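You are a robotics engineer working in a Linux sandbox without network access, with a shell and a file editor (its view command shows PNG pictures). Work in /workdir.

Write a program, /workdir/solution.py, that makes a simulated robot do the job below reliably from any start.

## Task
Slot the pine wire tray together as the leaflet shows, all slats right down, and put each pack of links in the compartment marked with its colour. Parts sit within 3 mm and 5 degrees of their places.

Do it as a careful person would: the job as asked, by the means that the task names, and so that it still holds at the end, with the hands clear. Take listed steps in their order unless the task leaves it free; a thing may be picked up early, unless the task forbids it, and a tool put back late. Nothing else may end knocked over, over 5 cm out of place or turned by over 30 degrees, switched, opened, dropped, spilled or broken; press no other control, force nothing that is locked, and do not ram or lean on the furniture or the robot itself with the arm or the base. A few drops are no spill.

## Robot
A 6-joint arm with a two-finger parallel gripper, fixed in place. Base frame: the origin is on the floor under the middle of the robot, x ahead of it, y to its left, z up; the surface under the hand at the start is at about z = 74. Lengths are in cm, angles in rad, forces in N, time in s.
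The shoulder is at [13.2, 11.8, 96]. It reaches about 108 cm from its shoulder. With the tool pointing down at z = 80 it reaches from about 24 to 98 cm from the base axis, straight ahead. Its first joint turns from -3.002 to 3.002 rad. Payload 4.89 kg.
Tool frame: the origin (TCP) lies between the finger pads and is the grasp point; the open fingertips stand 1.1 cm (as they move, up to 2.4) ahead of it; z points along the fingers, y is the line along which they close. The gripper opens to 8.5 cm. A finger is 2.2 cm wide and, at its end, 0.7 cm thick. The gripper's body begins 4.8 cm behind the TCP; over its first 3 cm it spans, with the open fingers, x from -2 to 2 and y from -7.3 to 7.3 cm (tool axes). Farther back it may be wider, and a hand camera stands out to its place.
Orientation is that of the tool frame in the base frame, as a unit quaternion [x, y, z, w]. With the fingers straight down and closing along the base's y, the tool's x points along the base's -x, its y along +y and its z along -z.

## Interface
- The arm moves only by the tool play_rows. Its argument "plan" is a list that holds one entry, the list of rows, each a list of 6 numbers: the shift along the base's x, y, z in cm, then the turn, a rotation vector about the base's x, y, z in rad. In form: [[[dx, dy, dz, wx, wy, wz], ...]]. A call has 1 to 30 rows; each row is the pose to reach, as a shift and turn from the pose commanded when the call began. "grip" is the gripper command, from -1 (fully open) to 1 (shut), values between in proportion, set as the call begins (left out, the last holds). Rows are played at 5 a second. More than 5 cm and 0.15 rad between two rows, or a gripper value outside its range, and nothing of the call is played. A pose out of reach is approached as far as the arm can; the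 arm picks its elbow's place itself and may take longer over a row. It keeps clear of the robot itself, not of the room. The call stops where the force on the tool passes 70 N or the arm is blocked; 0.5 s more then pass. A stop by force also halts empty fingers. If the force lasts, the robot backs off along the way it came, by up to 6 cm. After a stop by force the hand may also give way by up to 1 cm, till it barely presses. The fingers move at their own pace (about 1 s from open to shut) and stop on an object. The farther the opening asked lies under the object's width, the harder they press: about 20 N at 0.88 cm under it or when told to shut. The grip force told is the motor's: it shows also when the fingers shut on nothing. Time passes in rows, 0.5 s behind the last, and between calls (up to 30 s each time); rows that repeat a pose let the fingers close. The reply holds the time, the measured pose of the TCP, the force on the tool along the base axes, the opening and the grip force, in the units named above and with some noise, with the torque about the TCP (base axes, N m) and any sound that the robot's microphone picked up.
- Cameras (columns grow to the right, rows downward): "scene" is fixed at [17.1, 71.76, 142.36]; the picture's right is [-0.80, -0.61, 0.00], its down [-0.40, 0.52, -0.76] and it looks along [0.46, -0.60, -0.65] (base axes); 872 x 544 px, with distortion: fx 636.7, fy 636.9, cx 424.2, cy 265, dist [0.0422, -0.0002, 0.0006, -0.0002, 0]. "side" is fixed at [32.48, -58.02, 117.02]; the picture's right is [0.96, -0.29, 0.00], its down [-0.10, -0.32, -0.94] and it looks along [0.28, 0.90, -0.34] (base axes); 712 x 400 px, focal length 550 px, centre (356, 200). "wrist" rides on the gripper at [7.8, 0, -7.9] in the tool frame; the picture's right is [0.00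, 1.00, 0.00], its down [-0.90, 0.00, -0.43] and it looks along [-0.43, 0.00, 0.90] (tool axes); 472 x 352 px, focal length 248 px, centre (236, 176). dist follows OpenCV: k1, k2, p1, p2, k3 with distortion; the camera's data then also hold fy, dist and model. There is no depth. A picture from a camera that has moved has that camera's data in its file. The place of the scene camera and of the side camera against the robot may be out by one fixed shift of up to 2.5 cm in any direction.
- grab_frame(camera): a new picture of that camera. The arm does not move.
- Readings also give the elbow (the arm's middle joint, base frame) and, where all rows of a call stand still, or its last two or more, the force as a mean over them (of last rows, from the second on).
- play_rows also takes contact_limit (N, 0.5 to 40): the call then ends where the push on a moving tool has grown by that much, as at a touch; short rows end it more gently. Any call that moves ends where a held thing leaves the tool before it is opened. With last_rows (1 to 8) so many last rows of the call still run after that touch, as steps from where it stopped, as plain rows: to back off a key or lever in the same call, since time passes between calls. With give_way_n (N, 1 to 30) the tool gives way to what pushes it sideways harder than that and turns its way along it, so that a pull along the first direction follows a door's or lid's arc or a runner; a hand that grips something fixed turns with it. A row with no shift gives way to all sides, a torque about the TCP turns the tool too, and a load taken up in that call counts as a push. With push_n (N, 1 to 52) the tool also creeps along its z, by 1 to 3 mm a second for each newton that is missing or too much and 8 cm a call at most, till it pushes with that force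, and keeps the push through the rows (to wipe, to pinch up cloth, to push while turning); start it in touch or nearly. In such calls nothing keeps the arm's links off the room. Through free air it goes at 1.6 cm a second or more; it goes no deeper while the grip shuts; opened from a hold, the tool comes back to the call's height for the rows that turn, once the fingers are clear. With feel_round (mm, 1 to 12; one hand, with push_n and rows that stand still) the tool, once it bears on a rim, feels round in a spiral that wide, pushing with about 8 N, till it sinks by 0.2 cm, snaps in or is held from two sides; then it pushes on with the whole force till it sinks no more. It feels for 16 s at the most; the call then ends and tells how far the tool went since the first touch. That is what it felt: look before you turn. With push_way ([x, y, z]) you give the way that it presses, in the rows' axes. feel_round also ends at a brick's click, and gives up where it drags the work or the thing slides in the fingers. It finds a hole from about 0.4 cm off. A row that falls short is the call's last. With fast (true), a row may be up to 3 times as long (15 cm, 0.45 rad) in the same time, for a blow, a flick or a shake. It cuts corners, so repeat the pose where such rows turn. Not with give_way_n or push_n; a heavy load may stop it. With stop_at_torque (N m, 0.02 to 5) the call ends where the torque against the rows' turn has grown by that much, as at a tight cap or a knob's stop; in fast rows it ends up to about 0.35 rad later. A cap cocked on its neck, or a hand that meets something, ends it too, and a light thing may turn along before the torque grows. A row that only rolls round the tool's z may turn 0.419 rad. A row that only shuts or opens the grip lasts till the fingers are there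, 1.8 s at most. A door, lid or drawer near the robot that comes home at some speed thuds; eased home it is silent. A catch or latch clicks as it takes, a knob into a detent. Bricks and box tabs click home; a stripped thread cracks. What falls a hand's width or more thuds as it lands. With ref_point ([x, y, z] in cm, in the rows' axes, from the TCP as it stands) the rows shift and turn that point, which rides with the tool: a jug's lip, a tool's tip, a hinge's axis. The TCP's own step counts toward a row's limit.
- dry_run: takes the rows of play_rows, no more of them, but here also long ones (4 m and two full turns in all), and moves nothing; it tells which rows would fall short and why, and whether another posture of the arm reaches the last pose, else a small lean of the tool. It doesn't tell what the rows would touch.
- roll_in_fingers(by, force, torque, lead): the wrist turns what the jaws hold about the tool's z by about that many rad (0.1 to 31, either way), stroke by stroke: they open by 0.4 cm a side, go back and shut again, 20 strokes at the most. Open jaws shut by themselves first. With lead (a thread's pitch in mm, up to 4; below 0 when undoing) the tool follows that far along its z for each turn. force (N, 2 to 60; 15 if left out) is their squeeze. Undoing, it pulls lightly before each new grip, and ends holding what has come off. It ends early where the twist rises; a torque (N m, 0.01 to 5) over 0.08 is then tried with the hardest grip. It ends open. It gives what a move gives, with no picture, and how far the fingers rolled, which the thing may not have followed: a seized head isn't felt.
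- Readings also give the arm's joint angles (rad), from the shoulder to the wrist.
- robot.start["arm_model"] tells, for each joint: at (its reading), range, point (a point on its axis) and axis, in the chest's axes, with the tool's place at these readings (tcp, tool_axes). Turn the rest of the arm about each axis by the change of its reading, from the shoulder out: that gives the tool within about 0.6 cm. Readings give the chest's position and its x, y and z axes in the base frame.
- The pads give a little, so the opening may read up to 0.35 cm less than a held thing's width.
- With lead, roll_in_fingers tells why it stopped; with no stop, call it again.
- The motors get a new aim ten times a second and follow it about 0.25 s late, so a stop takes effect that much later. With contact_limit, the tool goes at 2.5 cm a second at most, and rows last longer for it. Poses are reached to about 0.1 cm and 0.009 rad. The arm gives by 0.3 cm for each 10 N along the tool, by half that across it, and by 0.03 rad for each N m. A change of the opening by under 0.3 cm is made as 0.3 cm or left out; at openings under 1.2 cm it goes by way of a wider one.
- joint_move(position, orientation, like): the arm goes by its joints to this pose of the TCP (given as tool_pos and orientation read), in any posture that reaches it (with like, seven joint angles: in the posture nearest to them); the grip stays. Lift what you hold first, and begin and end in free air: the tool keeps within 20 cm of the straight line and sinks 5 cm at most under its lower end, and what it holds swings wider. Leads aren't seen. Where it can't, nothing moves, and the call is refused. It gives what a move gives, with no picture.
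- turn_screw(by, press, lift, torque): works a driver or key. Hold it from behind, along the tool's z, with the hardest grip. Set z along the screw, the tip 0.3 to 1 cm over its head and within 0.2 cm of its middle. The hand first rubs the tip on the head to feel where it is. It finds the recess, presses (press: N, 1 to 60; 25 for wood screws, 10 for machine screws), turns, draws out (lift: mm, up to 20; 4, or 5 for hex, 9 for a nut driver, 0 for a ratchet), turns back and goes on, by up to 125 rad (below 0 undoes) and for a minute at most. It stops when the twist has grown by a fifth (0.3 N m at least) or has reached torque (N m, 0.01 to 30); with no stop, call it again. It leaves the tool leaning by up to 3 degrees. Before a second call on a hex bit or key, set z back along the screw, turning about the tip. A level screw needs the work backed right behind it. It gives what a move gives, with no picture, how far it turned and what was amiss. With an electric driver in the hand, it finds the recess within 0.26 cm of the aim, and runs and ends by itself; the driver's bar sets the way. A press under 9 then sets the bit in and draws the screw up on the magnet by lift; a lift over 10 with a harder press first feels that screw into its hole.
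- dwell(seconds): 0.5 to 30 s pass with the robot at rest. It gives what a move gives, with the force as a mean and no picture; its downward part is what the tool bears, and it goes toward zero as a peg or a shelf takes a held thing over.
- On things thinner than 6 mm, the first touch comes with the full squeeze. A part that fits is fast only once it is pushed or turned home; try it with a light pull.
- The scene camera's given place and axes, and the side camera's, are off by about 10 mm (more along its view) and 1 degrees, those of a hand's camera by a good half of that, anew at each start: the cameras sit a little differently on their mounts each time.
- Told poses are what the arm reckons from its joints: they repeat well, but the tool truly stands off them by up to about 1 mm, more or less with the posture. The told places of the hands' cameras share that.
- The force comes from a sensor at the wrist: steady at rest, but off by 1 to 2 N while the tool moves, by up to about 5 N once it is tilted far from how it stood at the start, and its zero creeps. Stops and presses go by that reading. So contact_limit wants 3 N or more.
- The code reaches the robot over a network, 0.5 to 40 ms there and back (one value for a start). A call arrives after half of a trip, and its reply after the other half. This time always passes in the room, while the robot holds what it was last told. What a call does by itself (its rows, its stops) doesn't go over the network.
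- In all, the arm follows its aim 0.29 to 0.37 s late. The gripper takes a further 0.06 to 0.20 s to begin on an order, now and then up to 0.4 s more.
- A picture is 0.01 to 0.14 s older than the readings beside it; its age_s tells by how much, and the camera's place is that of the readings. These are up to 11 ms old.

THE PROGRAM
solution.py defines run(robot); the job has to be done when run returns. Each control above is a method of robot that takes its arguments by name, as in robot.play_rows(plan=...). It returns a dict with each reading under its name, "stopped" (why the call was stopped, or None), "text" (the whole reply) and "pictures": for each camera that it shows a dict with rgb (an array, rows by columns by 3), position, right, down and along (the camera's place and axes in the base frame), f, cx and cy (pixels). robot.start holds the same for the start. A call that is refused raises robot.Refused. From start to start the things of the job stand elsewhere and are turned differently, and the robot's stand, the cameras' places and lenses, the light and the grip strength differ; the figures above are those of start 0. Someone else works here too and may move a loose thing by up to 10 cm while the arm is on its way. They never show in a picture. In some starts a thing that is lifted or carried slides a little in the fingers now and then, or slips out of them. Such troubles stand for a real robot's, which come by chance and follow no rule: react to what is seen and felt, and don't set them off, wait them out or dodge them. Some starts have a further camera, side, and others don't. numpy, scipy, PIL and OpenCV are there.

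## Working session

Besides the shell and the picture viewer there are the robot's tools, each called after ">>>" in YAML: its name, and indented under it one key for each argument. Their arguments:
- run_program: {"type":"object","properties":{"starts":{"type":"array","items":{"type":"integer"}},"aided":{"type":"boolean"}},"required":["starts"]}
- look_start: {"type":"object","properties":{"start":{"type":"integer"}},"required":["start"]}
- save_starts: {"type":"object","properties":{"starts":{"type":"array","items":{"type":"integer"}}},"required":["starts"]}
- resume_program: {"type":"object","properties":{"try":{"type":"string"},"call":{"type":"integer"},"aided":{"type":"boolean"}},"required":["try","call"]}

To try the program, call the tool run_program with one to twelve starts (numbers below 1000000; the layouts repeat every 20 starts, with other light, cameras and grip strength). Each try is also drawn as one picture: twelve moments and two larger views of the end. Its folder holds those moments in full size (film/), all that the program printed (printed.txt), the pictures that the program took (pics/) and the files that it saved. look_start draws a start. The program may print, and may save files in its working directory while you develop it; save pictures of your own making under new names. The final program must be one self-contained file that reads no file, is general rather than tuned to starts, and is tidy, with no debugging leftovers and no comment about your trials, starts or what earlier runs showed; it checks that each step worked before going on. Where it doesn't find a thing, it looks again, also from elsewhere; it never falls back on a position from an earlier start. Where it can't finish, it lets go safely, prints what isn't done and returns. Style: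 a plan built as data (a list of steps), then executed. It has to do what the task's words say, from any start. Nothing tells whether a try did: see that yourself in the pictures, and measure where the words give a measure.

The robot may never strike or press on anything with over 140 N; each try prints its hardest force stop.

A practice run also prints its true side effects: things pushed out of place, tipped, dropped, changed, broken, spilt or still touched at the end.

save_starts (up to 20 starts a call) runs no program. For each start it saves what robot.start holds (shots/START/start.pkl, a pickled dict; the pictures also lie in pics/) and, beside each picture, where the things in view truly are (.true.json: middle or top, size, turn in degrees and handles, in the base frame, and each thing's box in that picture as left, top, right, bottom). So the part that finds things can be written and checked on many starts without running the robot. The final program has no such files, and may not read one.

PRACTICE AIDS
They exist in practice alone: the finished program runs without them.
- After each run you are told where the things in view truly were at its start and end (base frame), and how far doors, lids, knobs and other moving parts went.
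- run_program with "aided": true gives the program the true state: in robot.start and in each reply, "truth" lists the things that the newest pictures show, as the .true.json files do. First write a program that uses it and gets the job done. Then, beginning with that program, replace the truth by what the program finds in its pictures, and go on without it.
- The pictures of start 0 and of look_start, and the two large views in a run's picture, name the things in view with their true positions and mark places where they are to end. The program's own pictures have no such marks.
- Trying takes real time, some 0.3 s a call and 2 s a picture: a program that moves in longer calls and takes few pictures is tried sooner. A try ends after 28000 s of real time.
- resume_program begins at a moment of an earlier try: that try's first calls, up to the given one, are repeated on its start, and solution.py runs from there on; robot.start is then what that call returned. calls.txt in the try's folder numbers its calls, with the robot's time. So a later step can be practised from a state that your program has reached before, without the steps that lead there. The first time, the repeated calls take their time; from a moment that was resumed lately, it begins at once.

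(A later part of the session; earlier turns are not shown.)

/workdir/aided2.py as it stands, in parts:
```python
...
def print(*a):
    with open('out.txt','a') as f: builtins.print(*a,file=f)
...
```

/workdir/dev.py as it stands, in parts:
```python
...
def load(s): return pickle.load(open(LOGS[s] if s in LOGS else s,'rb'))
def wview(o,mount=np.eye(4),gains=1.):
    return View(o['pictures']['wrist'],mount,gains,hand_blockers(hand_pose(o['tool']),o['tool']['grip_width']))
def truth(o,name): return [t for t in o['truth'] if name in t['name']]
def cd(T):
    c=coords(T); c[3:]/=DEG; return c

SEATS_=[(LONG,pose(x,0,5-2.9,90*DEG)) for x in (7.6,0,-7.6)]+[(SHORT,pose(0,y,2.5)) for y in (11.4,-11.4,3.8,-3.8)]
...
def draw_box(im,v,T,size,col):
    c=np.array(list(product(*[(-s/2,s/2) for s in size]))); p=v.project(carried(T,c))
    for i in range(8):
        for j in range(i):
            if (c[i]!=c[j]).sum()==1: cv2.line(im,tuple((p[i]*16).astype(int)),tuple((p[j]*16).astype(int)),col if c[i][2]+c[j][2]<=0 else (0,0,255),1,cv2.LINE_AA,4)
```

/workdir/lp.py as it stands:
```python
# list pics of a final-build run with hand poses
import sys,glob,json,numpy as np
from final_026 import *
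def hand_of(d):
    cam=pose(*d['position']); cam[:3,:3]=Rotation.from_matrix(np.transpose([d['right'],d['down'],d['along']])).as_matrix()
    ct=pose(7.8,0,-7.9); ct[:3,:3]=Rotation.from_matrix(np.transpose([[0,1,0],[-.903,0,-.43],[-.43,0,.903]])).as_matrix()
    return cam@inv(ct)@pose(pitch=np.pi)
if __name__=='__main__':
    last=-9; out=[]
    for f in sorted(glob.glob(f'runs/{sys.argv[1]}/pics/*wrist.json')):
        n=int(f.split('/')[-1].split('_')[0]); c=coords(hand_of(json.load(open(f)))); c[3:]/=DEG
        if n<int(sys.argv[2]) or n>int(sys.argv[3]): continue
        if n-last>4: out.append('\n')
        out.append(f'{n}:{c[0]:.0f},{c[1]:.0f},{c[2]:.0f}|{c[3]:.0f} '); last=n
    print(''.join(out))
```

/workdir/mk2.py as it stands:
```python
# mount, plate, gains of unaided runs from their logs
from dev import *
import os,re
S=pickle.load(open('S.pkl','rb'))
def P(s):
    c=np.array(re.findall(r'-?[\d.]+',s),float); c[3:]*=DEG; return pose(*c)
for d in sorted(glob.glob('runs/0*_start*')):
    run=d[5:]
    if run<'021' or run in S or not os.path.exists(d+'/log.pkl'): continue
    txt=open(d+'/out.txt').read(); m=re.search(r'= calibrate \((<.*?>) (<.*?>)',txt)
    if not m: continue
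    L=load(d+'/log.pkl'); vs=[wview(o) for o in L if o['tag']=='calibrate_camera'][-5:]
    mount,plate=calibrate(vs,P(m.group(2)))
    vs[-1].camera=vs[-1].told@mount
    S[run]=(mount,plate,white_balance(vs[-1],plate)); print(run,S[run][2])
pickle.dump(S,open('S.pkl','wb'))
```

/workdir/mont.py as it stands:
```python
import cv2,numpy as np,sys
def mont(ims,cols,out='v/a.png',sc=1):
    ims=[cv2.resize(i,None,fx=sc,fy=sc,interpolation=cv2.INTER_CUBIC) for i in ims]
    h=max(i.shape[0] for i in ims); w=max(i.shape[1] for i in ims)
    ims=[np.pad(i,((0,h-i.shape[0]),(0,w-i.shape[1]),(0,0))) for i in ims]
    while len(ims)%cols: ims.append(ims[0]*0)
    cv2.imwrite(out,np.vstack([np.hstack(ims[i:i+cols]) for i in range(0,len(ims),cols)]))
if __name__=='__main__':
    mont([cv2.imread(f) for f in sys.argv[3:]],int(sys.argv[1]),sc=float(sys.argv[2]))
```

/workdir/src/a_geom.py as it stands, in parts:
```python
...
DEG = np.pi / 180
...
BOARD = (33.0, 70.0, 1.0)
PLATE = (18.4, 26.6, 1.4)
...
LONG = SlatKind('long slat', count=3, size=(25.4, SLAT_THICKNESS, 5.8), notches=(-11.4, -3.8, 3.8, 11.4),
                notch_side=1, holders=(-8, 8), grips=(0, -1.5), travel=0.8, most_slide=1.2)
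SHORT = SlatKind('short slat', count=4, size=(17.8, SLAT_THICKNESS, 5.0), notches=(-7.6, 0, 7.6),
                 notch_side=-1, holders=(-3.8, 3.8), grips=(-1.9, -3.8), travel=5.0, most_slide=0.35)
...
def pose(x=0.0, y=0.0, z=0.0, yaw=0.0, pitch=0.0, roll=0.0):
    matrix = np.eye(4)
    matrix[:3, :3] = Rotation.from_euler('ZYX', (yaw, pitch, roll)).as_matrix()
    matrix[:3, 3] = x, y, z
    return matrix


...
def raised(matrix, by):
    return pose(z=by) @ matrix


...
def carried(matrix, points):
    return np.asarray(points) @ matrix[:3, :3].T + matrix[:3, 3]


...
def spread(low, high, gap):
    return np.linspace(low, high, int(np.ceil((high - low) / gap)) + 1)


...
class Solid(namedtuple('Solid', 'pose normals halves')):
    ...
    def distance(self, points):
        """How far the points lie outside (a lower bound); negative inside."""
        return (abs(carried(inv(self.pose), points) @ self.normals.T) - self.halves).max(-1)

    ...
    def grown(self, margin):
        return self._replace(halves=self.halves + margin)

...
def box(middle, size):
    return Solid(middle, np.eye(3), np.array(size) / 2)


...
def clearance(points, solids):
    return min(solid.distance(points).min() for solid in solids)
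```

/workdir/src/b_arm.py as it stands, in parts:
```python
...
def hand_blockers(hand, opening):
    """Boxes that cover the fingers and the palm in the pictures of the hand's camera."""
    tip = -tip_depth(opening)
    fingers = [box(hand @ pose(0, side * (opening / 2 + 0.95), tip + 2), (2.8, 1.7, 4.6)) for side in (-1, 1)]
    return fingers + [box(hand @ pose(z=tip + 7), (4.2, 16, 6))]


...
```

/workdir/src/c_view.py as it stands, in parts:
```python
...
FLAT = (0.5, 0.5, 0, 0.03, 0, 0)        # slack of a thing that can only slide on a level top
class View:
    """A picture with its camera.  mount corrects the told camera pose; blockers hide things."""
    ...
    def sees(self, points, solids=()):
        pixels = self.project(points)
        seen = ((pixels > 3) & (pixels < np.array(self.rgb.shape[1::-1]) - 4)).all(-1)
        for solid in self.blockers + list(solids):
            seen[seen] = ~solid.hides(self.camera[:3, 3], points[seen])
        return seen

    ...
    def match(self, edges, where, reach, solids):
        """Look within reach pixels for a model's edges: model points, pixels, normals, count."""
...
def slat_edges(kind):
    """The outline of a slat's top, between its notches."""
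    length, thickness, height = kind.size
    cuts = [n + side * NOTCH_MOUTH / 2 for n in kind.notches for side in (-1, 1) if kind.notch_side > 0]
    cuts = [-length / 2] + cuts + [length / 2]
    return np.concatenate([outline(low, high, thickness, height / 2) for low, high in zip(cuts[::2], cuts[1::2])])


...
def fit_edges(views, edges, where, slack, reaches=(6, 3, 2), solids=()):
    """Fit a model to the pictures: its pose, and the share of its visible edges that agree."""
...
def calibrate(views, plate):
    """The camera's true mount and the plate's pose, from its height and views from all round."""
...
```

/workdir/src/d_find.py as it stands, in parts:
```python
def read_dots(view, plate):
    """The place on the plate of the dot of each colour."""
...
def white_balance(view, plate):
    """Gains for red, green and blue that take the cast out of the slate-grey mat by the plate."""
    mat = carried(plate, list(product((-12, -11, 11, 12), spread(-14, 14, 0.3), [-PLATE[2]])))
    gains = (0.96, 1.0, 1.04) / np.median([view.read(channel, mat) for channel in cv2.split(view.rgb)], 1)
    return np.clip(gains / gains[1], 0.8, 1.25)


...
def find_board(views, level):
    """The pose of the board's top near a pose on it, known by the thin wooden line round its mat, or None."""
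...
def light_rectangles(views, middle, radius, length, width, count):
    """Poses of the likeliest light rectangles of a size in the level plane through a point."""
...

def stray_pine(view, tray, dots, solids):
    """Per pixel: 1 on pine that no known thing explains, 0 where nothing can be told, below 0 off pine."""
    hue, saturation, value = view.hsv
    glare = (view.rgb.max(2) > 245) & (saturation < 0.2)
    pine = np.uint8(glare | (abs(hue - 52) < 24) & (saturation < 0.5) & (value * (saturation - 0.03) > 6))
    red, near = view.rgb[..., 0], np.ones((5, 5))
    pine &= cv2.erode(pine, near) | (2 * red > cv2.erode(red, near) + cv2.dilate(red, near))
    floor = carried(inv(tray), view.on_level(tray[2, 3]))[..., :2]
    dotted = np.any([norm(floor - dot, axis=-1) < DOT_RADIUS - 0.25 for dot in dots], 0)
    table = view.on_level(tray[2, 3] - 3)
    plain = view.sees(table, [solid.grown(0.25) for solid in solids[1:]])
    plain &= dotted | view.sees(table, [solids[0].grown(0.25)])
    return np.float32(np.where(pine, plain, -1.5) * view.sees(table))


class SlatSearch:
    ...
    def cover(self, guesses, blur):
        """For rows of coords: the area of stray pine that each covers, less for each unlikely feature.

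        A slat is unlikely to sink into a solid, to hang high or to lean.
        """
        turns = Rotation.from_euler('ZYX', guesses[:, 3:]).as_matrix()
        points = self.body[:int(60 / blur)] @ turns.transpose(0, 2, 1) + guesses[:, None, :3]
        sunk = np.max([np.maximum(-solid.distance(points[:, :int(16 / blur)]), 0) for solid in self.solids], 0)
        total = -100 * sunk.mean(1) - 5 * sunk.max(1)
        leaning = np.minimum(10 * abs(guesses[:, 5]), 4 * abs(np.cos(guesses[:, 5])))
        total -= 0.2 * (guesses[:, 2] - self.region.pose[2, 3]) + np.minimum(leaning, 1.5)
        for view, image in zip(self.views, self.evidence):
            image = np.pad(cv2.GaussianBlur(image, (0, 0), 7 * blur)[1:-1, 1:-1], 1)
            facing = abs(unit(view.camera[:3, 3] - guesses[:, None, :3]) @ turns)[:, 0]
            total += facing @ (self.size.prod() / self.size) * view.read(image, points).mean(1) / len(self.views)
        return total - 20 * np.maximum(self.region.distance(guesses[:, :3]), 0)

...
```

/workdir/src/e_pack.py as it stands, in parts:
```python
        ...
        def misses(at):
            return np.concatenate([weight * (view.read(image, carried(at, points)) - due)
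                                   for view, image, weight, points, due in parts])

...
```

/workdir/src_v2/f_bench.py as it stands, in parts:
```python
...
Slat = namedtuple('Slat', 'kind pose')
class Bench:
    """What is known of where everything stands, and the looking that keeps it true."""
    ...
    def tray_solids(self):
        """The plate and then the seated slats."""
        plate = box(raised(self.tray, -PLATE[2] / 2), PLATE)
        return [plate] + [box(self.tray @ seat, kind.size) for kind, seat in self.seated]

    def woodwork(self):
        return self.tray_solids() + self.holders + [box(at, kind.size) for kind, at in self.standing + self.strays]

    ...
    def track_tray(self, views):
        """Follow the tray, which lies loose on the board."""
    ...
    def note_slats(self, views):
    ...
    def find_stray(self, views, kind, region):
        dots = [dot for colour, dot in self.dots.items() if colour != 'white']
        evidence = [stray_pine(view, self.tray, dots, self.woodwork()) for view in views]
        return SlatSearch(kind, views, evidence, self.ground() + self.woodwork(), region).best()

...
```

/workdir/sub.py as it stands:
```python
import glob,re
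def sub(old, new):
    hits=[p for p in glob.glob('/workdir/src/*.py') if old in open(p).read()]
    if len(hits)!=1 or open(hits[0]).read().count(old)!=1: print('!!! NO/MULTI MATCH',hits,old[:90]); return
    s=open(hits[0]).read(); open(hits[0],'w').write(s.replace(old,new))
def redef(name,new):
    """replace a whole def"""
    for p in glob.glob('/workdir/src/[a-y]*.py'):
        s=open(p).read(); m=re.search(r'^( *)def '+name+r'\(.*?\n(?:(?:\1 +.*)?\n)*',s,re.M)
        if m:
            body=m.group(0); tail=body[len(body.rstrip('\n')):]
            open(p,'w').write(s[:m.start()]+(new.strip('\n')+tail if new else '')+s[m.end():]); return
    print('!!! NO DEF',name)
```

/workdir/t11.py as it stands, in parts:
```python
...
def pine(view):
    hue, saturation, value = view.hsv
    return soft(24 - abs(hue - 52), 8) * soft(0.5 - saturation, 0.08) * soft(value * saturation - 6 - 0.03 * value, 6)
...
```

View /workdir/v/a.png

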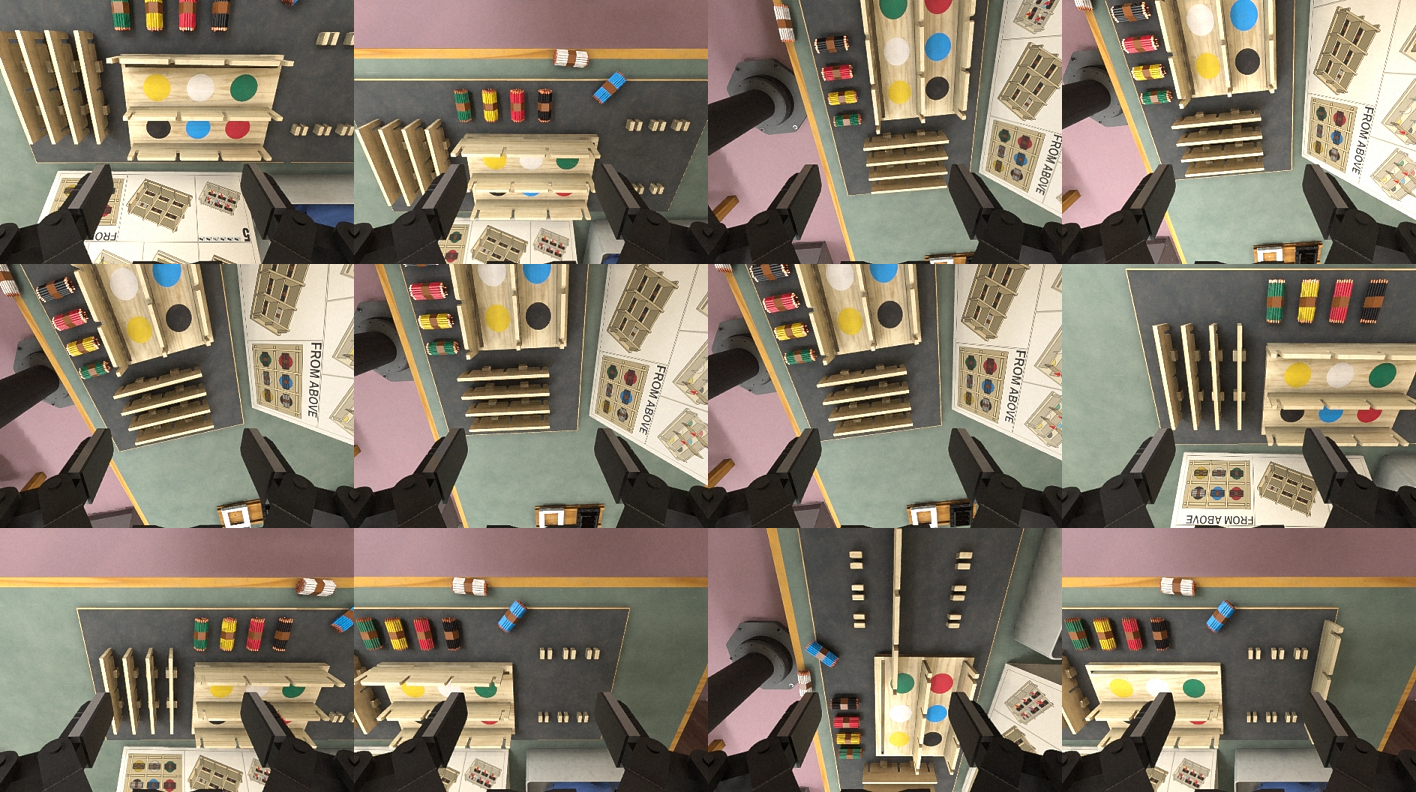

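```bash
cd /workdir && cat dev.py; sed -n 110,182p src/c_view.py; sed -n 60,66p src/d_find.py >/dev/null; python lp.py 026_start478 0 50 | fold -w 200
```

```text
import glob,pickle,json,time,sys
for f in sorted(glob.glob('/workdir/src/[a-y]_*.py')): exec(compile(open(f).read(),f,'exec'))
from mont import mont
np.set_printoptions(precision=2,suppress=True,linewidth=170)
LOGS={s:f'runs/006_start{s}/log.pkl' for s in (6,7,9,10,11,14,15,19)}
def load(s): return pickle.load(open(LOGS[s] if s in LOGS else s,'rb'))
def wview(o,mount=np.eye(4),gains=1.):
    return View(o['pictures']['wrist'],mount,gains,hand_blockers(hand_pose(o['tool']),o['tool']['grip_width']))
def truth(o,name): return [t for t in o['truth'] if name in t['name']]
def cd(T):
    c=coords(T); c[3:]/=DEG; return c

SEATS_=[(LONG,pose(x,0,5-2.9,90*DEG)) for x in (7.6,0,-7.6)]+[(SHORT,pose(0,y,2.5)) for y in (11.4,-11.4,3.8,-3.8)]
def gains_(v,P):
    pts=carried(P,[(x,y,-1.4) for x in (-11,-12,11,12) for y in np.arange(-14,14,.3)])
    c=np.median([v.read(v.rgb[...,k],pts) for k in range(3)],1)
    g=np.array([.96,1,1.04])/c
    return g/g[1]
def slat_solid(kind,T): return box(T,kind.size)
def draw_box(im,v,T,size,col):
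    c=np.array(list(product(*[(-s/2,s/2) for s in size]))); p=v.project(carried(T,c))
    for i in range(8):
        for j in range(i):
            if (c[i]!=c[j]).sum()==1: cv2.line(im,tuple((p[i]*16).astype(int)),tuple((p[j]*16).astype(int)),col if c[i][2]+c[j][2]<=0 else (0,0,255),1,cv2.LINE_AA,4)
    return where @ pose(*(best.x @ free))


def fit_edges(views, edges, where, slack, reaches=(6, 3, 2), solids=()):
    """Fit a model to the pictures: its pose, and the share of its visible edges that agree."""
    for reach in reaches:
        matches = [view.match(edges, where, reach, solids) for view in views]
        where = adjust(where, slack, lambda at: np.concatenate([m.misses(at) for m in matches]), reach / 5)
    agreeing = sum((abs(m.misses(where)) < 1).sum() for m in matches)
    return where, agreeing / max(sum(m.sought for m in matches), 20)


def level_grid(middle, radius, per_cm):
    """Points of a level square round a point; x runs along the columns and y along the rows."""
    steps = np.arange(-round(radius * per_cm), round(radius * per_cm) + 1) / per_cm
    return np.stack([*np.meshgrid(steps, steps), np.zeros((len(steps),) * 2)], -1) + middle


def shifted(plan, offset, per_cm):
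    """What a plan view holds at an offset (x, y) from each of its points."""
    shift = np.float32([[1, 0, -offset[0] * per_cm], [0, 1, -offset[1] * per_cm]])
    return cv2.warpAffine(plan, shift, plan.shape[::-1])


# ---------------------------------------------------------------- finding the plate and board

def spot_plate(view, middle, radius):
    """The rough pose of the plate near a point, known by its five dark dots, or None."""
    per_cm = 4
    grid = level_grid(middle, radius + 12, per_cm)
    plan = cv2.GaussianBlur(view.read(view.pale, grid) * view.sees(grid), (0, 0), 1)
    ways = [np.array([np.cos(a), np.sin(a)]) for a in np.arange(30, 360, 60) * DEG]
    pine = np.min([shifted(plan, (DOT_RADIUS + 0.8) * way, per_cm) for way in ways], 0)
    dot = np.max([shifted(plan, (DOT_RADIUS - 0.9) * way, per_cm) for way in ways], 0)
    dotted = cv2.GaussianBlur(np.maximum((pine - dot) / (pine + 20), 0), (0, 0), 2)
    spots = grid[(dotted == cv2.dilate(dotted, np.ones((15, 15)))) & (dotted > 0.12)] @ (1, 1j, 0)
    marks = np.array(DOTS) @ (1, 1j)
    least, found = 1.0, None
    for first, last in product(spots, spots):
        turn = (last - first) / (marks[2] - marks[0])
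        centre = first - turn * marks[0]
        miss = np.sort(abs(centre + turn * marks[:, None] - spots).min(1))[4]
        if abs(abs(turn) - 1) < 0.17 and miss < least:
            eye = view.camera[:3, 3]
            place = eye + ((centre.real, centre.imag, middle[2]) - eye) / abs(turn)
            least, found = miss, pose(*place, np.angle(turn ** 2) / 2)
    return found


def calibrate(views, plate):
    """The camera's true mount and the plate's pose, from its height and views from all round."""
    matches = []
    for view in views:
        own = spot_plate(view, plate[:3, 3], 6)
        own, agreeing = fit_edges([view], plate_edges(), plate if own is None else own,
                                  (2, 2, 2, 0.03, 0.03, 0.03), (20, 12, 6, 3) if own is None else (8, 3))
        if agreeing > 0.6:
            matches.append(view.match(plate_edges(), own, 2, ()))
    if len(matches) < len(views) - 1:
        return None

    def misses(guess):
        mount, where = pose(*guess[:6]), plate @ pose(*guess[6:8], yaw=guess[8])
        return np.concatenate([m.misses(where, m.view.told @ mount) for m in matches])

    guess = np.zeros(9)
    for scale in (3, 0.4):
        guess = least_squares(misses, guess, loss='cauchy', f_scale=scale, x_scale='jac').x
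    if np.quantile(abs(misses(guess)), 0.85) > 1:
        return None
    return pose(*guess[:6]), plate @ pose(*guess[6:8], yaw=guess[8])



0:63,4,106|-0 3:70,22,100|-0 
12:80,21,88|0 15:78,20,95|-90 19:78,23,88|90 21:78,22,96|90 24:75,21,100|0 26:82,25,100|0 28:75,17,100|0 31:72,-3,100|0 33:60,4,100|0 35:60,21,100|0 38:60,38,100|0 40:72,45,100|0 43:75,41,89|-0 
```

```bash
cd /workdir && sed -n 62,96p src/d_find.py; cat > off.py <<'EOF'
# offline bench for runs of the final build (pics only)
from dev import *
from lp import hand_of
def pv(run,n,mount=np.eye(4),g=1.,opening=8.5):
    d=json.load(open(f'runs/{run}/pics/{n:03d}_wrist.json')); d['rgb']=cv2.imread(f'runs/{run}/pics/{n:03d}_wrist.png')[...,::-1]
    return View(d,mount,g,hand_blockers(hand_of(d),opening))
def nums(run): return sorted(int(f.split('/')[-1].split('_')[0]) for f in glob.glob(f'runs/{run}/pics/*wrist.json'))
def setup(run,first,tray):
    N=nums(run); k=N.index(first); b=Bench(None,None)
    vs=[pv(run,n) for n in N[k:k+5]]; b.mount,b.tray=calibrate(vs,tray); vs[-1].camera=vs[-1].told@b.mount
    b.gains=white_balance(vs[-1],b.tray); b.dots=read_dots(vs[-1],b.tray)
    b.views=lambda n,c:[pv(run,m,b.mount,b.gains) for m in N[N.index(n):N.index(n)+c]]
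    vs=b.views(N[k+5],7); b.board=find_board(vs,raised(b.tray,-1.4)); b.note_slats(vs); return b
EOF
cat > t19.py <<'EOF'
from off import *
b=setup('026_start478',12,pose(78,21,76.37)); b.seated=[Slat(*s) for s in SEATS_[:2]]
for n in map(int,sys.argv[1:]):
    vs=b.views(n,7); b.standing=[];b.strays=[]; b.track_tray(vs[:2]); b.note_slats(vs)
    print(n,len(b.standing),[(s.kind.name,cd(s.pose)) for s in b.strays])
st=b.strays; b.strays=[]
dots=[d for c,d in b.dots.items() if c!='white']; ims=[]
for v in vs:
    e=stray_pine(v,b.tray,dots,b.woodwork()); im=np.uint8(v.rgb[...,::-1]*np.where(e==0,.4,1)[...,None]).copy(); im[e>0]=(0,255,0)
    for s in st: draw_box(im,v,s.pose,s.kind.size,(255,0,255))
    ims.append(im)
mont(ims,4,sc=.75)
EOF
python t19.py 395 429 474 225
```

```text
# ---------------------------------------------------------------------------- finding slats

def turned_plan(plan, yaw):
    """A plan view in a frame that is turned by yaw about its middle."""
    middle = (len(plan) - 1) / 2
    turn = cv2.getRotationMatrix2D((middle, middle), yaw / DEG, 1)
    return cv2.warpAffine(plan, turn, plan.shape, borderValue=np.nan)


def light_rectangles(views, middle, radius, length, width, count):
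    """Poses of the likeliest light rectangles of a size in the level plane through a point."""
    per_cm = 5
    grid = level_grid(middle, radius, per_cm)
    plan = plan_view(views, grid, lambda view: np.log(view.pale + 20))
    guesses = []
    for yaw in np.arange(-90, 90, 1) * DEG:
        turned = turned_plan(plan, yaw)
        scores = 0
        for offset, window, weight in (((0, width / 2), (length, 0), 0.7), ((length / 2, 0), (0, width), 0.3)):
            offset, window = np.array(offset), [int(w * per_cm) | 1 for w in window]
            across = 0.25 * unit(offset)
            fall = np.nan_to_num(shifted(turned, -across, per_cm) - shifted(turned, across, per_cm))
            scores += weight * np.minimum(*(shifted(cv2.blur(np.tanh(4 * side * fall), window), side * offset, per_cm)
                                            for side in (-1, 1)))
        peaks = (scores == cv2.dilate(scores, np.ones((11, 41)))) & (scores > 0.2)
        guesses += [(score, pose(*middle, yaw) @ pose(*(place - middle)))
                    for score, place in zip(scores[peaks], grid[peaks])]
    found = []
    for _, guess in sorted(guesses, key=lambda g: -g[0]):
        if len(found) < count and not any(box(other, (length, 3, 1)).distance(guess[:3, 3]) < 0 for other in found):
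            found.append(guess)
    return found

395 2 [('long slat', array([90.81,  8.23, 85.55, 84.65, -6.67, 90.15])), ('short slat', array([74.79,  2.89, 78.83, -0.09,  1.9 , -0.02])), ('short slat', array([74.38, -0.97, 79.04, -1.35, -0.48,  0.1 ]))]
429 2 [('long slat', array([71.1 ,  2.92, 79.26, -0.24,  6.85,  0.36])), ('short slat', array([74.87, -1.01, 78.94, -0.5 ,  3.82, -0.68])), ('short slat', array([90.81, 10.11, 85.89, 66.36, 15.92,  0.41]))]
474 4 [('long slat', array([72.6 , 41.92, 78.84, 90.13,  4.13,  0.54]))]
225 4 [('long slat', array([90.81, 10.05, 85.22, 66.32, 16.05,  0.11]))]
```

View /workdir/v/a.png

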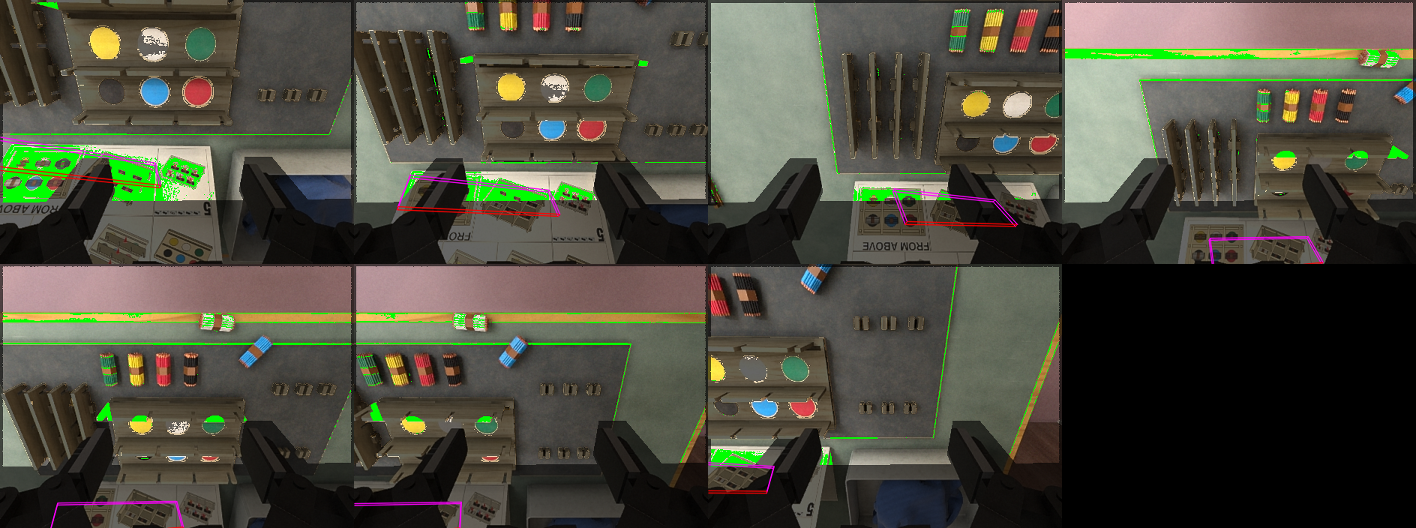

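```bash
cd /workdir && cp -r src src_v4 && cat > e1.py <<'EOF'
from sub import *
sub('''def stray_pine(view, tray, dots, solids):
    """Per pixel: 1 on pine that no known thing explains, 0 where nothing can be told, below 0 off pine."""''',
'''def stray_pine(view, board, tray, dots, solids):
    """Per pixel: 1 on pine that no known thing explains, 0 where nothing can be told, below 0 off pine."""''')
sub('''    plain &= dotted | view.sees(table, [solids[0].grown(0.25)])
''','''    plain &= dotted | view.sees(table, [solids[0].grown(0.25)])
    plain &= box(board @ pose(-1), np.add(BOARD, (4, 14, 20))).distance(table) < 0    # not the leaflet behind it
''')
sub('stray_pine(view, self.tray, dots,','stray_pine(view, self.board, self.tray, dots,')
sub('''        A slat is unlikely to sink into a solid, to hang high or to lean.''','''        A slat is unlikely to sink into a solid, to hang in the air with either half, to lie high or to lean.''')
sub('''        sunk = np.max([np.maximum(-solid.distance(points[:, :int(16 / blur)]), 0) for solid in self.solids], 0)
        total = -100 * sunk.mean(1) - 5 * sunk.max(1)
''','''        along = self.body[:int(16 / blur), 0]
        gaps = np.min([solid.distance(points[:, :len(along)]) for solid in self.solids], 0)
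        sunk = np.maximum(-gaps, 0)
        hanging = np.maximum(gaps[:, along < 2].min(1), gaps[:, along > -2].min(1))
        total = -100 * sunk.mean(1) - 5 * sunk.max(1) - 2 * np.maximum(hanging - 3 * blur, 0)
''')
EOF
python e1.py; sed -i 's/stray_pine(v,b.tray/stray_pine(v,b.board,b.tray/' t19.py; python t19.py 225 260 297 332 474 429 395
```

```text
225 4 [('long slat', array([69.54, 19.89, 79.43, 88.75, -0.11,  0.  ]))]
260 4 [('long slat', array([69.55, 19.84, 79.38, 88.59,  0.17, -0.07]))]
297 4 [('long slat', array([69.58, 19.83, 79.37, 88.81, -0.01, -0.  ]))]
332 4 [('long slat', array([ 69.5 ,  19.91,  79.44, -91.36,  -0.01,  -0.01]))]
474 4 [('long slat', array([72.62, 41.92, 78.72, 90.03,  3.67,  0.44]))]
429 2 [('long slat', array([71.15,  2.84, 79.4 , -0.72,  3.62,  0.59])), ('short slat', array([74.77, -1.02, 78.89, -0.52,  2.5 ,  0.39])), ('short slat', array([69.65, 16.35, 79.11, 88.04,  2.24, -0.  ]))]
395 2 [('long slat', array([71.1 ,  2.84, 79.36, -0.52,  3.55,  0.41])), ('short slat', array([74.46, -0.95, 79.04, -0.86, -0.44, -0.  ])), ('short slat', array([69.6 , 16.2 , 79.07, 87.76,  1.11,  0.  ]))]
```

View /workdir/v/a.png

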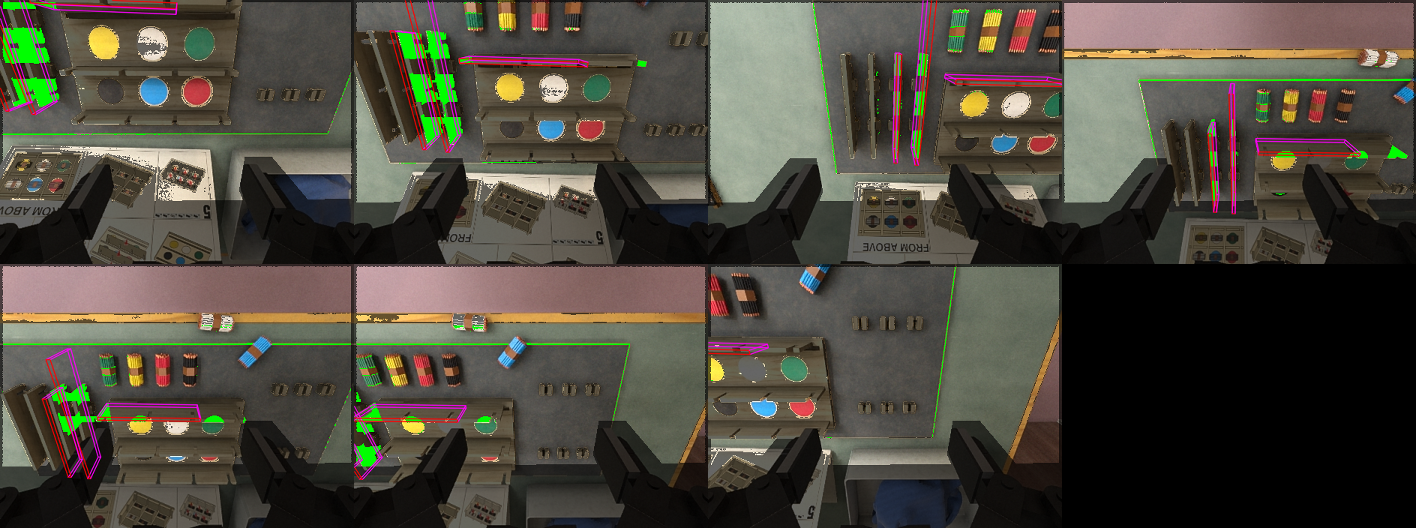

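```bash
cd /workdir && cat > t20.py <<'EOF'
from off import *
b=setup('026_start478',12,pose(78,21,76.37)); b.seated=[Slat(*s) for s in SEATS_[:2]]
ims=[]
for n in (332,395):
    vs=b.views(n,7); b.track_tray(vs[:2]); print(n,cd(b.tray))
    for kind in (LONG,SHORT):
      for top in light_rectangles(vs, np.add(b.board[:3,3], (0, 0, kind.size[2])), 42, kind.size[0], .6, 14):
        w,a=fit_edges(vs, slat_edges(kind), raised(top, -kind.size[2] / 2), FLAT, (3, 2), b.tray_solids())
        if a>.4: print(kind.name,cd(top)[[0,1,3]],cd(w)[[0,1,3]],round(a,2),[(int((abs(m.misses(w))<1).sum()),m.sought) for m in [v.match(slat_edges(kind),w,2,b.tray_solids()) for v in vs]])
    ims+=[np.uint8(vs[k].rgb[40:260,c:c+220,::-1]) for k,c in ((0,0),(1,0),(2,120))]
mont(ims,3,sc=1.6)
EOF
python t20.py
```

```text
332 [78.03 21.02 76.37 -0.82  0.    0.  ]
long slat [ 85.81  20.66 -90.  ] [ 85.84  20.63 -90.89] 0.8 [(0, 0), (5, 21), (6, 8), (0, 0), (0, 0), (0, 0), (0, 0)]
long slat [77.64 -1.07 -2.  ] [77.84 -1.09 -0.58] 0.4 [(22, 64), (19, 114), (73, 142), (67, 85), (7, 63), (0, 0), (0, 0)]
short slat [74.41  3.06  0.  ] [74.38  3.   -0.41] 0.79 [(23, 61), (82, 82), (69, 82), (49, 71), (29, 30), (19, 19), (0, 0)]
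short slat [74.41 -0.94  0.  ] [74.34 -1.01 -0.28] 0.87 [(15, 28), (79, 82), (68, 82), (58, 71), (47, 47), (0, 0), (0, 0)]
short slat [74.41 -4.94  0.  ] [74.28 -5.03 -0.46] 0.94 [(0, 0), (74, 82), (72, 82), (71, 71), (65, 65), (0, 0), (0, 0)]
short slat [74.41 -8.94  0.  ] [74.39 -9.02 -0.39] 0.9 [(0, 0), (48, 56), (82, 82), (40, 53), (65, 68), (0, 0), (0, 0)]
short slat [84.95 -4.58  6.  ] [84.76 -4.84  2.44] 0.43 [(8, 33), (23, 64), (31, 82), (22, 29), (19, 22), (0, 0), (0, 0)]
short slat [78.31 26.59 89.  ] [78.29 26.49 89.23] 0.45 [(2, 11), (1, 10), (0, 0), (4, 23), (21, 32), (15, 30), (7, 13)]
short slat [85.1  -1.58 -6.  ] [84.97 -1.28 -2.46] 0.43 [(12, 71), (28, 49), (30, 82), (11, 29), (0, 0), (0, 0), (0, 0)]
short slat [62.95  3.41 -4.  ] [63.11  3.05 -0.18] 0.46 [(2, 17), (28, 45), (29, 55), (30, 82), (36, 75), (0, 0), (0, 0)]
short slat [84.76  3.17  3.  ] [84.85  2.98  0.09] 0.47 [(28, 82), (30, 47), (39, 82), (12, 29), (0, 0), (17, 17), (0, 0)]
short slat [63.12 -0.33 -7.  ] [63.18 -0.73 -2.52] 0.42 [(0, 0), (21, 45), (28, 57), (27, 82), (33, 82), (0, 0), (0, 0)]
short slat [90.75 -0.53 86.  ] [90.65 -0.28 87.77] 0.51 [(42, 65), (15, 47), (42, 82), (0, 0), (0, 0), (0, 0), (0, 0)]
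short slat [78.23 15.72 88.  ] [78.46 15.37 87.24] 0.41 [(17, 48), (15, 28), (8, 20), (0, 13), (0, 0), (4, 10), (0, 5)]
395 [78.03 21.04 76.37 -0.83  0.    0.  ]
long slat [ 85.81  20.66 -90.  ] [ 85.91  20.64 -90.19] 0.88 [(15, 32), (8, 18), (4, 7), (0, 0), (0, 0), (0, 0), (1, 2)]
long slat [77.81 -4.74  0.  ] [77.47 -4.95 -0.53] 0.41 [(1, 9), (32, 142), (74, 142), (65, 90), (10, 82), (0, 0), (0, 0)]
short slat [74.41  3.06  0.  ] [74.38  3.02 -0.3 ] 0.7 [(20, 61), (82, 82), (69, 82), (23, 71), (30, 30), (17, 17), (0, 0)]
short slat [74.41 -0.94  0.  ] [74.35 -1.   -0.2 ] 0.72 [(8, 26), (64, 82), (72, 82), (32, 71), (47, 47), (0, 0), (0, 0)]
short slat [74.41 -4.94  0.  ] [74.32 -5.01 -0.43] 0.8 [(0, 0), (61, 82), (77, 82), (42, 71), (65, 65), (0, 0), (0, 0)]
short slat [74.41 -8.94  0.  ] [74.4 -9.  -0.4] 0.89 [(0, 0), (46, 54), (82, 82), (33, 53), (64, 66), (0, 0), (0, 0)]
short slat [84.43 -4.71  4.  ] [84.83 -4.93  1.26] 0.49 [(9, 31), (25, 64), (35, 82), (15, 29), (19, 22), (0, 0), (0, 0)]
short slat [62.95  3.41 -4.  ] [62.8   3.13 -0.87] 0.4 [(1, 15), (28, 43), (26, 55), (22, 82), (34, 77), (0, 0), (0, 0)]
short slat [ 78.31  15.32 -89.  ] [ 78.35  15.38 -88.66] 0.41 [(10, 35), (9, 21), (12, 18), (3, 13), (7, 12), (2, 8), (1, 5)]
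short slat [ 96.68   1.44 -74.  ] [ 96.61   1.93 -76.76] 0.43 [(19, 53), (10, 34), (0, 0), (0, 0), (0, 0), (0, 0), (0, 0)]
```

View /workdir/v/a.png

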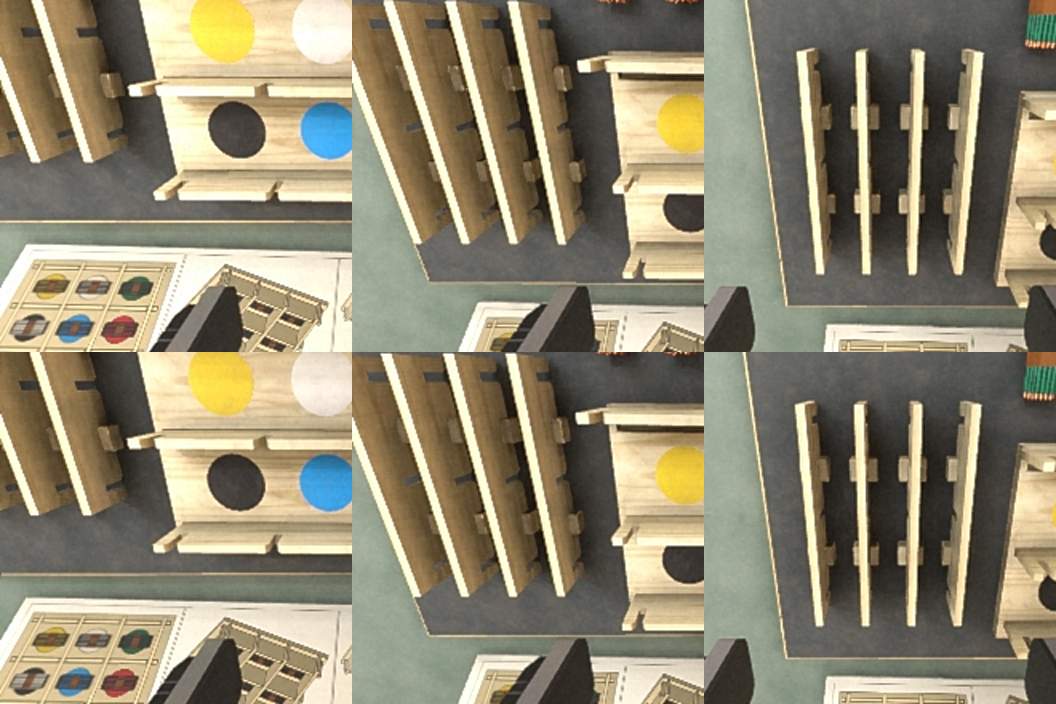

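```bash
cd /workdir && ls runs/*/log.pkl | cut -d/ -f2 | tr '\n' ' '; sed -i "s/run<'021'/run<'014'/" mk2.py; python mk2.py >/dev/null; cat > t21.py <<'EOF'
from dev import *
import os
from multiprocessing import Pool
S=pickle.load(open('S.pkl','rb'))
def one(run):
    if not os.path.exists(f'runs/{run}/log.pkl'): return []
    L=load(f'runs/{run}/log.pkl'); mount,plate,g=S[run]; out=[]; i=0; n=0
    while i<len(L)-6 and n<4:
        if all(o['tag']=='survey' and o.get('truth') for o in L[i:i+7]):
            vs=[wview(o,mount,g) for o in L[i:i+7]]; T={tuple(t['centre']):t for o in L[i:i+7] for t in truth(o,'slat')}; i+=7
            if sum(abs(t['centre'][2]-78.7)<.25 and t['tilt']==0 for t in T.values())==7: break
            n+=1
            for kind in (LONG,SHORT):
                for top in light_rectangles(vs, plate[:3,3]+(-3.5, 0, kind.size[2]-1.4), 42, kind.size[0], .6, 14):
                    sol=[box(raised(plate,-.7),PLATE)]
                    w,a=fit_edges(vs, slat_edges(kind), raised(top, -kind.size[2] / 2), FLAT, (3, 2), sol)
                    if clearance(carried(w,[(x,0,.5-kind.size[2]/2) for x in spread(-kind.size[0]/2,kind.size[0]/2,.5)]),sol)<0: continue
                    t=min(T.values(),key=lambda t:norm(t['centre']-w[:3,3])); d=norm(t['centre']-w[:3,3])
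                    if kind is SHORT and any(box(pose(*u['centre'],u['yaw']*DEG),(26,2,7)).distance(w[:3,3])<0 for u in T.values() if 'long' in u['name'] and u['tilt']==0): continue
                    out.append((run,i-7,kind.name,a,d,t['name'][:5],t['centre'][2],t['tilt']))
        else: i+=1
    return out
if __name__=='__main__':
    R=sum(Pool(2).map(one,[r for r in S if not r.startswith('021')],1),[]); pickle.dump(R,open('R21.pkl','wb'))
    good=[r[3] for r in R if r[4]<.35 and r[7]<4]; print(len(good),np.quantile(good,[0,.01,.05,.2,.5]))
    for r in sorted((r for r in R if not(r[4]<.35 and r[7]<4)),key=lambda r:-r[3])[:16]: print(r[:3],round(r[3],2),round(r[4],2),r[5:])
EOF
OMP_NUM_THREADS=1 timeout 570 python t21.py
```

```text
003_start0 004_start0 005_start0 005_start1 005_start3 005_start4 007_start7 008_start7 009_start0 009_start8 010_start10 010_start12 010_start15 010_start6 011_start0 011_start1 012_start8 013_start10 013_start13 013_start2 015_start7 016_start0 016_start8 017_start8 018_start8 021_start100 021_start163 021_start310 023_start205 027_start478 027_start499 027_start520 027_start562 205 [0.48 0.53 0.82 0.96 0.99]
('012_start8', 47, 'short slat') 0.83 0.2 ('short', 77.6, 4)
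('012_start8', 40, 'short slat') 0.8 0.2 ('short', 77.6, 4)
('012_start8', 57, 'short slat') 0.76 0.18 ('short', 77.6, 4)
('010_start10', 53, 'short slat') 0.73 8.94 ('short', 77.5, 0)
('010_start10', 39, 'short slat') 0.71 9.12 ('short', 77.5, 0)
('010_start12', 27, 'short slat') 0.66 8.87 ('short', 77.5, 0)
('027_start520', 7, 'short slat') 0.62 8.92 ('short', 77.5, 0)
('016_start0', 39, 'short slat') 0.61 8.99 ('short', 77.5, 0)
('016_start0', 27, 'short slat') 0.61 9.0 ('short', 77.5, 0)
('016_start0', 7, 'short slat') 0.61 8.99 ('short', 77.5, 0)
('012_start8', 47, 'short slat') 0.61 2.11 ('short', 79.1, 2)
('016_start8', 37, 'short slat') 0.6 8.97 ('short', 77.5, 0)
('016_start8', 7, 'short slat') 0.6 8.91 ('short', 77.5, 0)
('010_start12', 27, 'short slat') 0.6 12.2 ('short', 77.5, 0)
('013_start10', 43, 'short slat') 0.6 5.73 ('long ', 78.5, 0)
('013_start10', 50, 'short slat') 0.59 5.76 ('long ', 78.5, 0)
```

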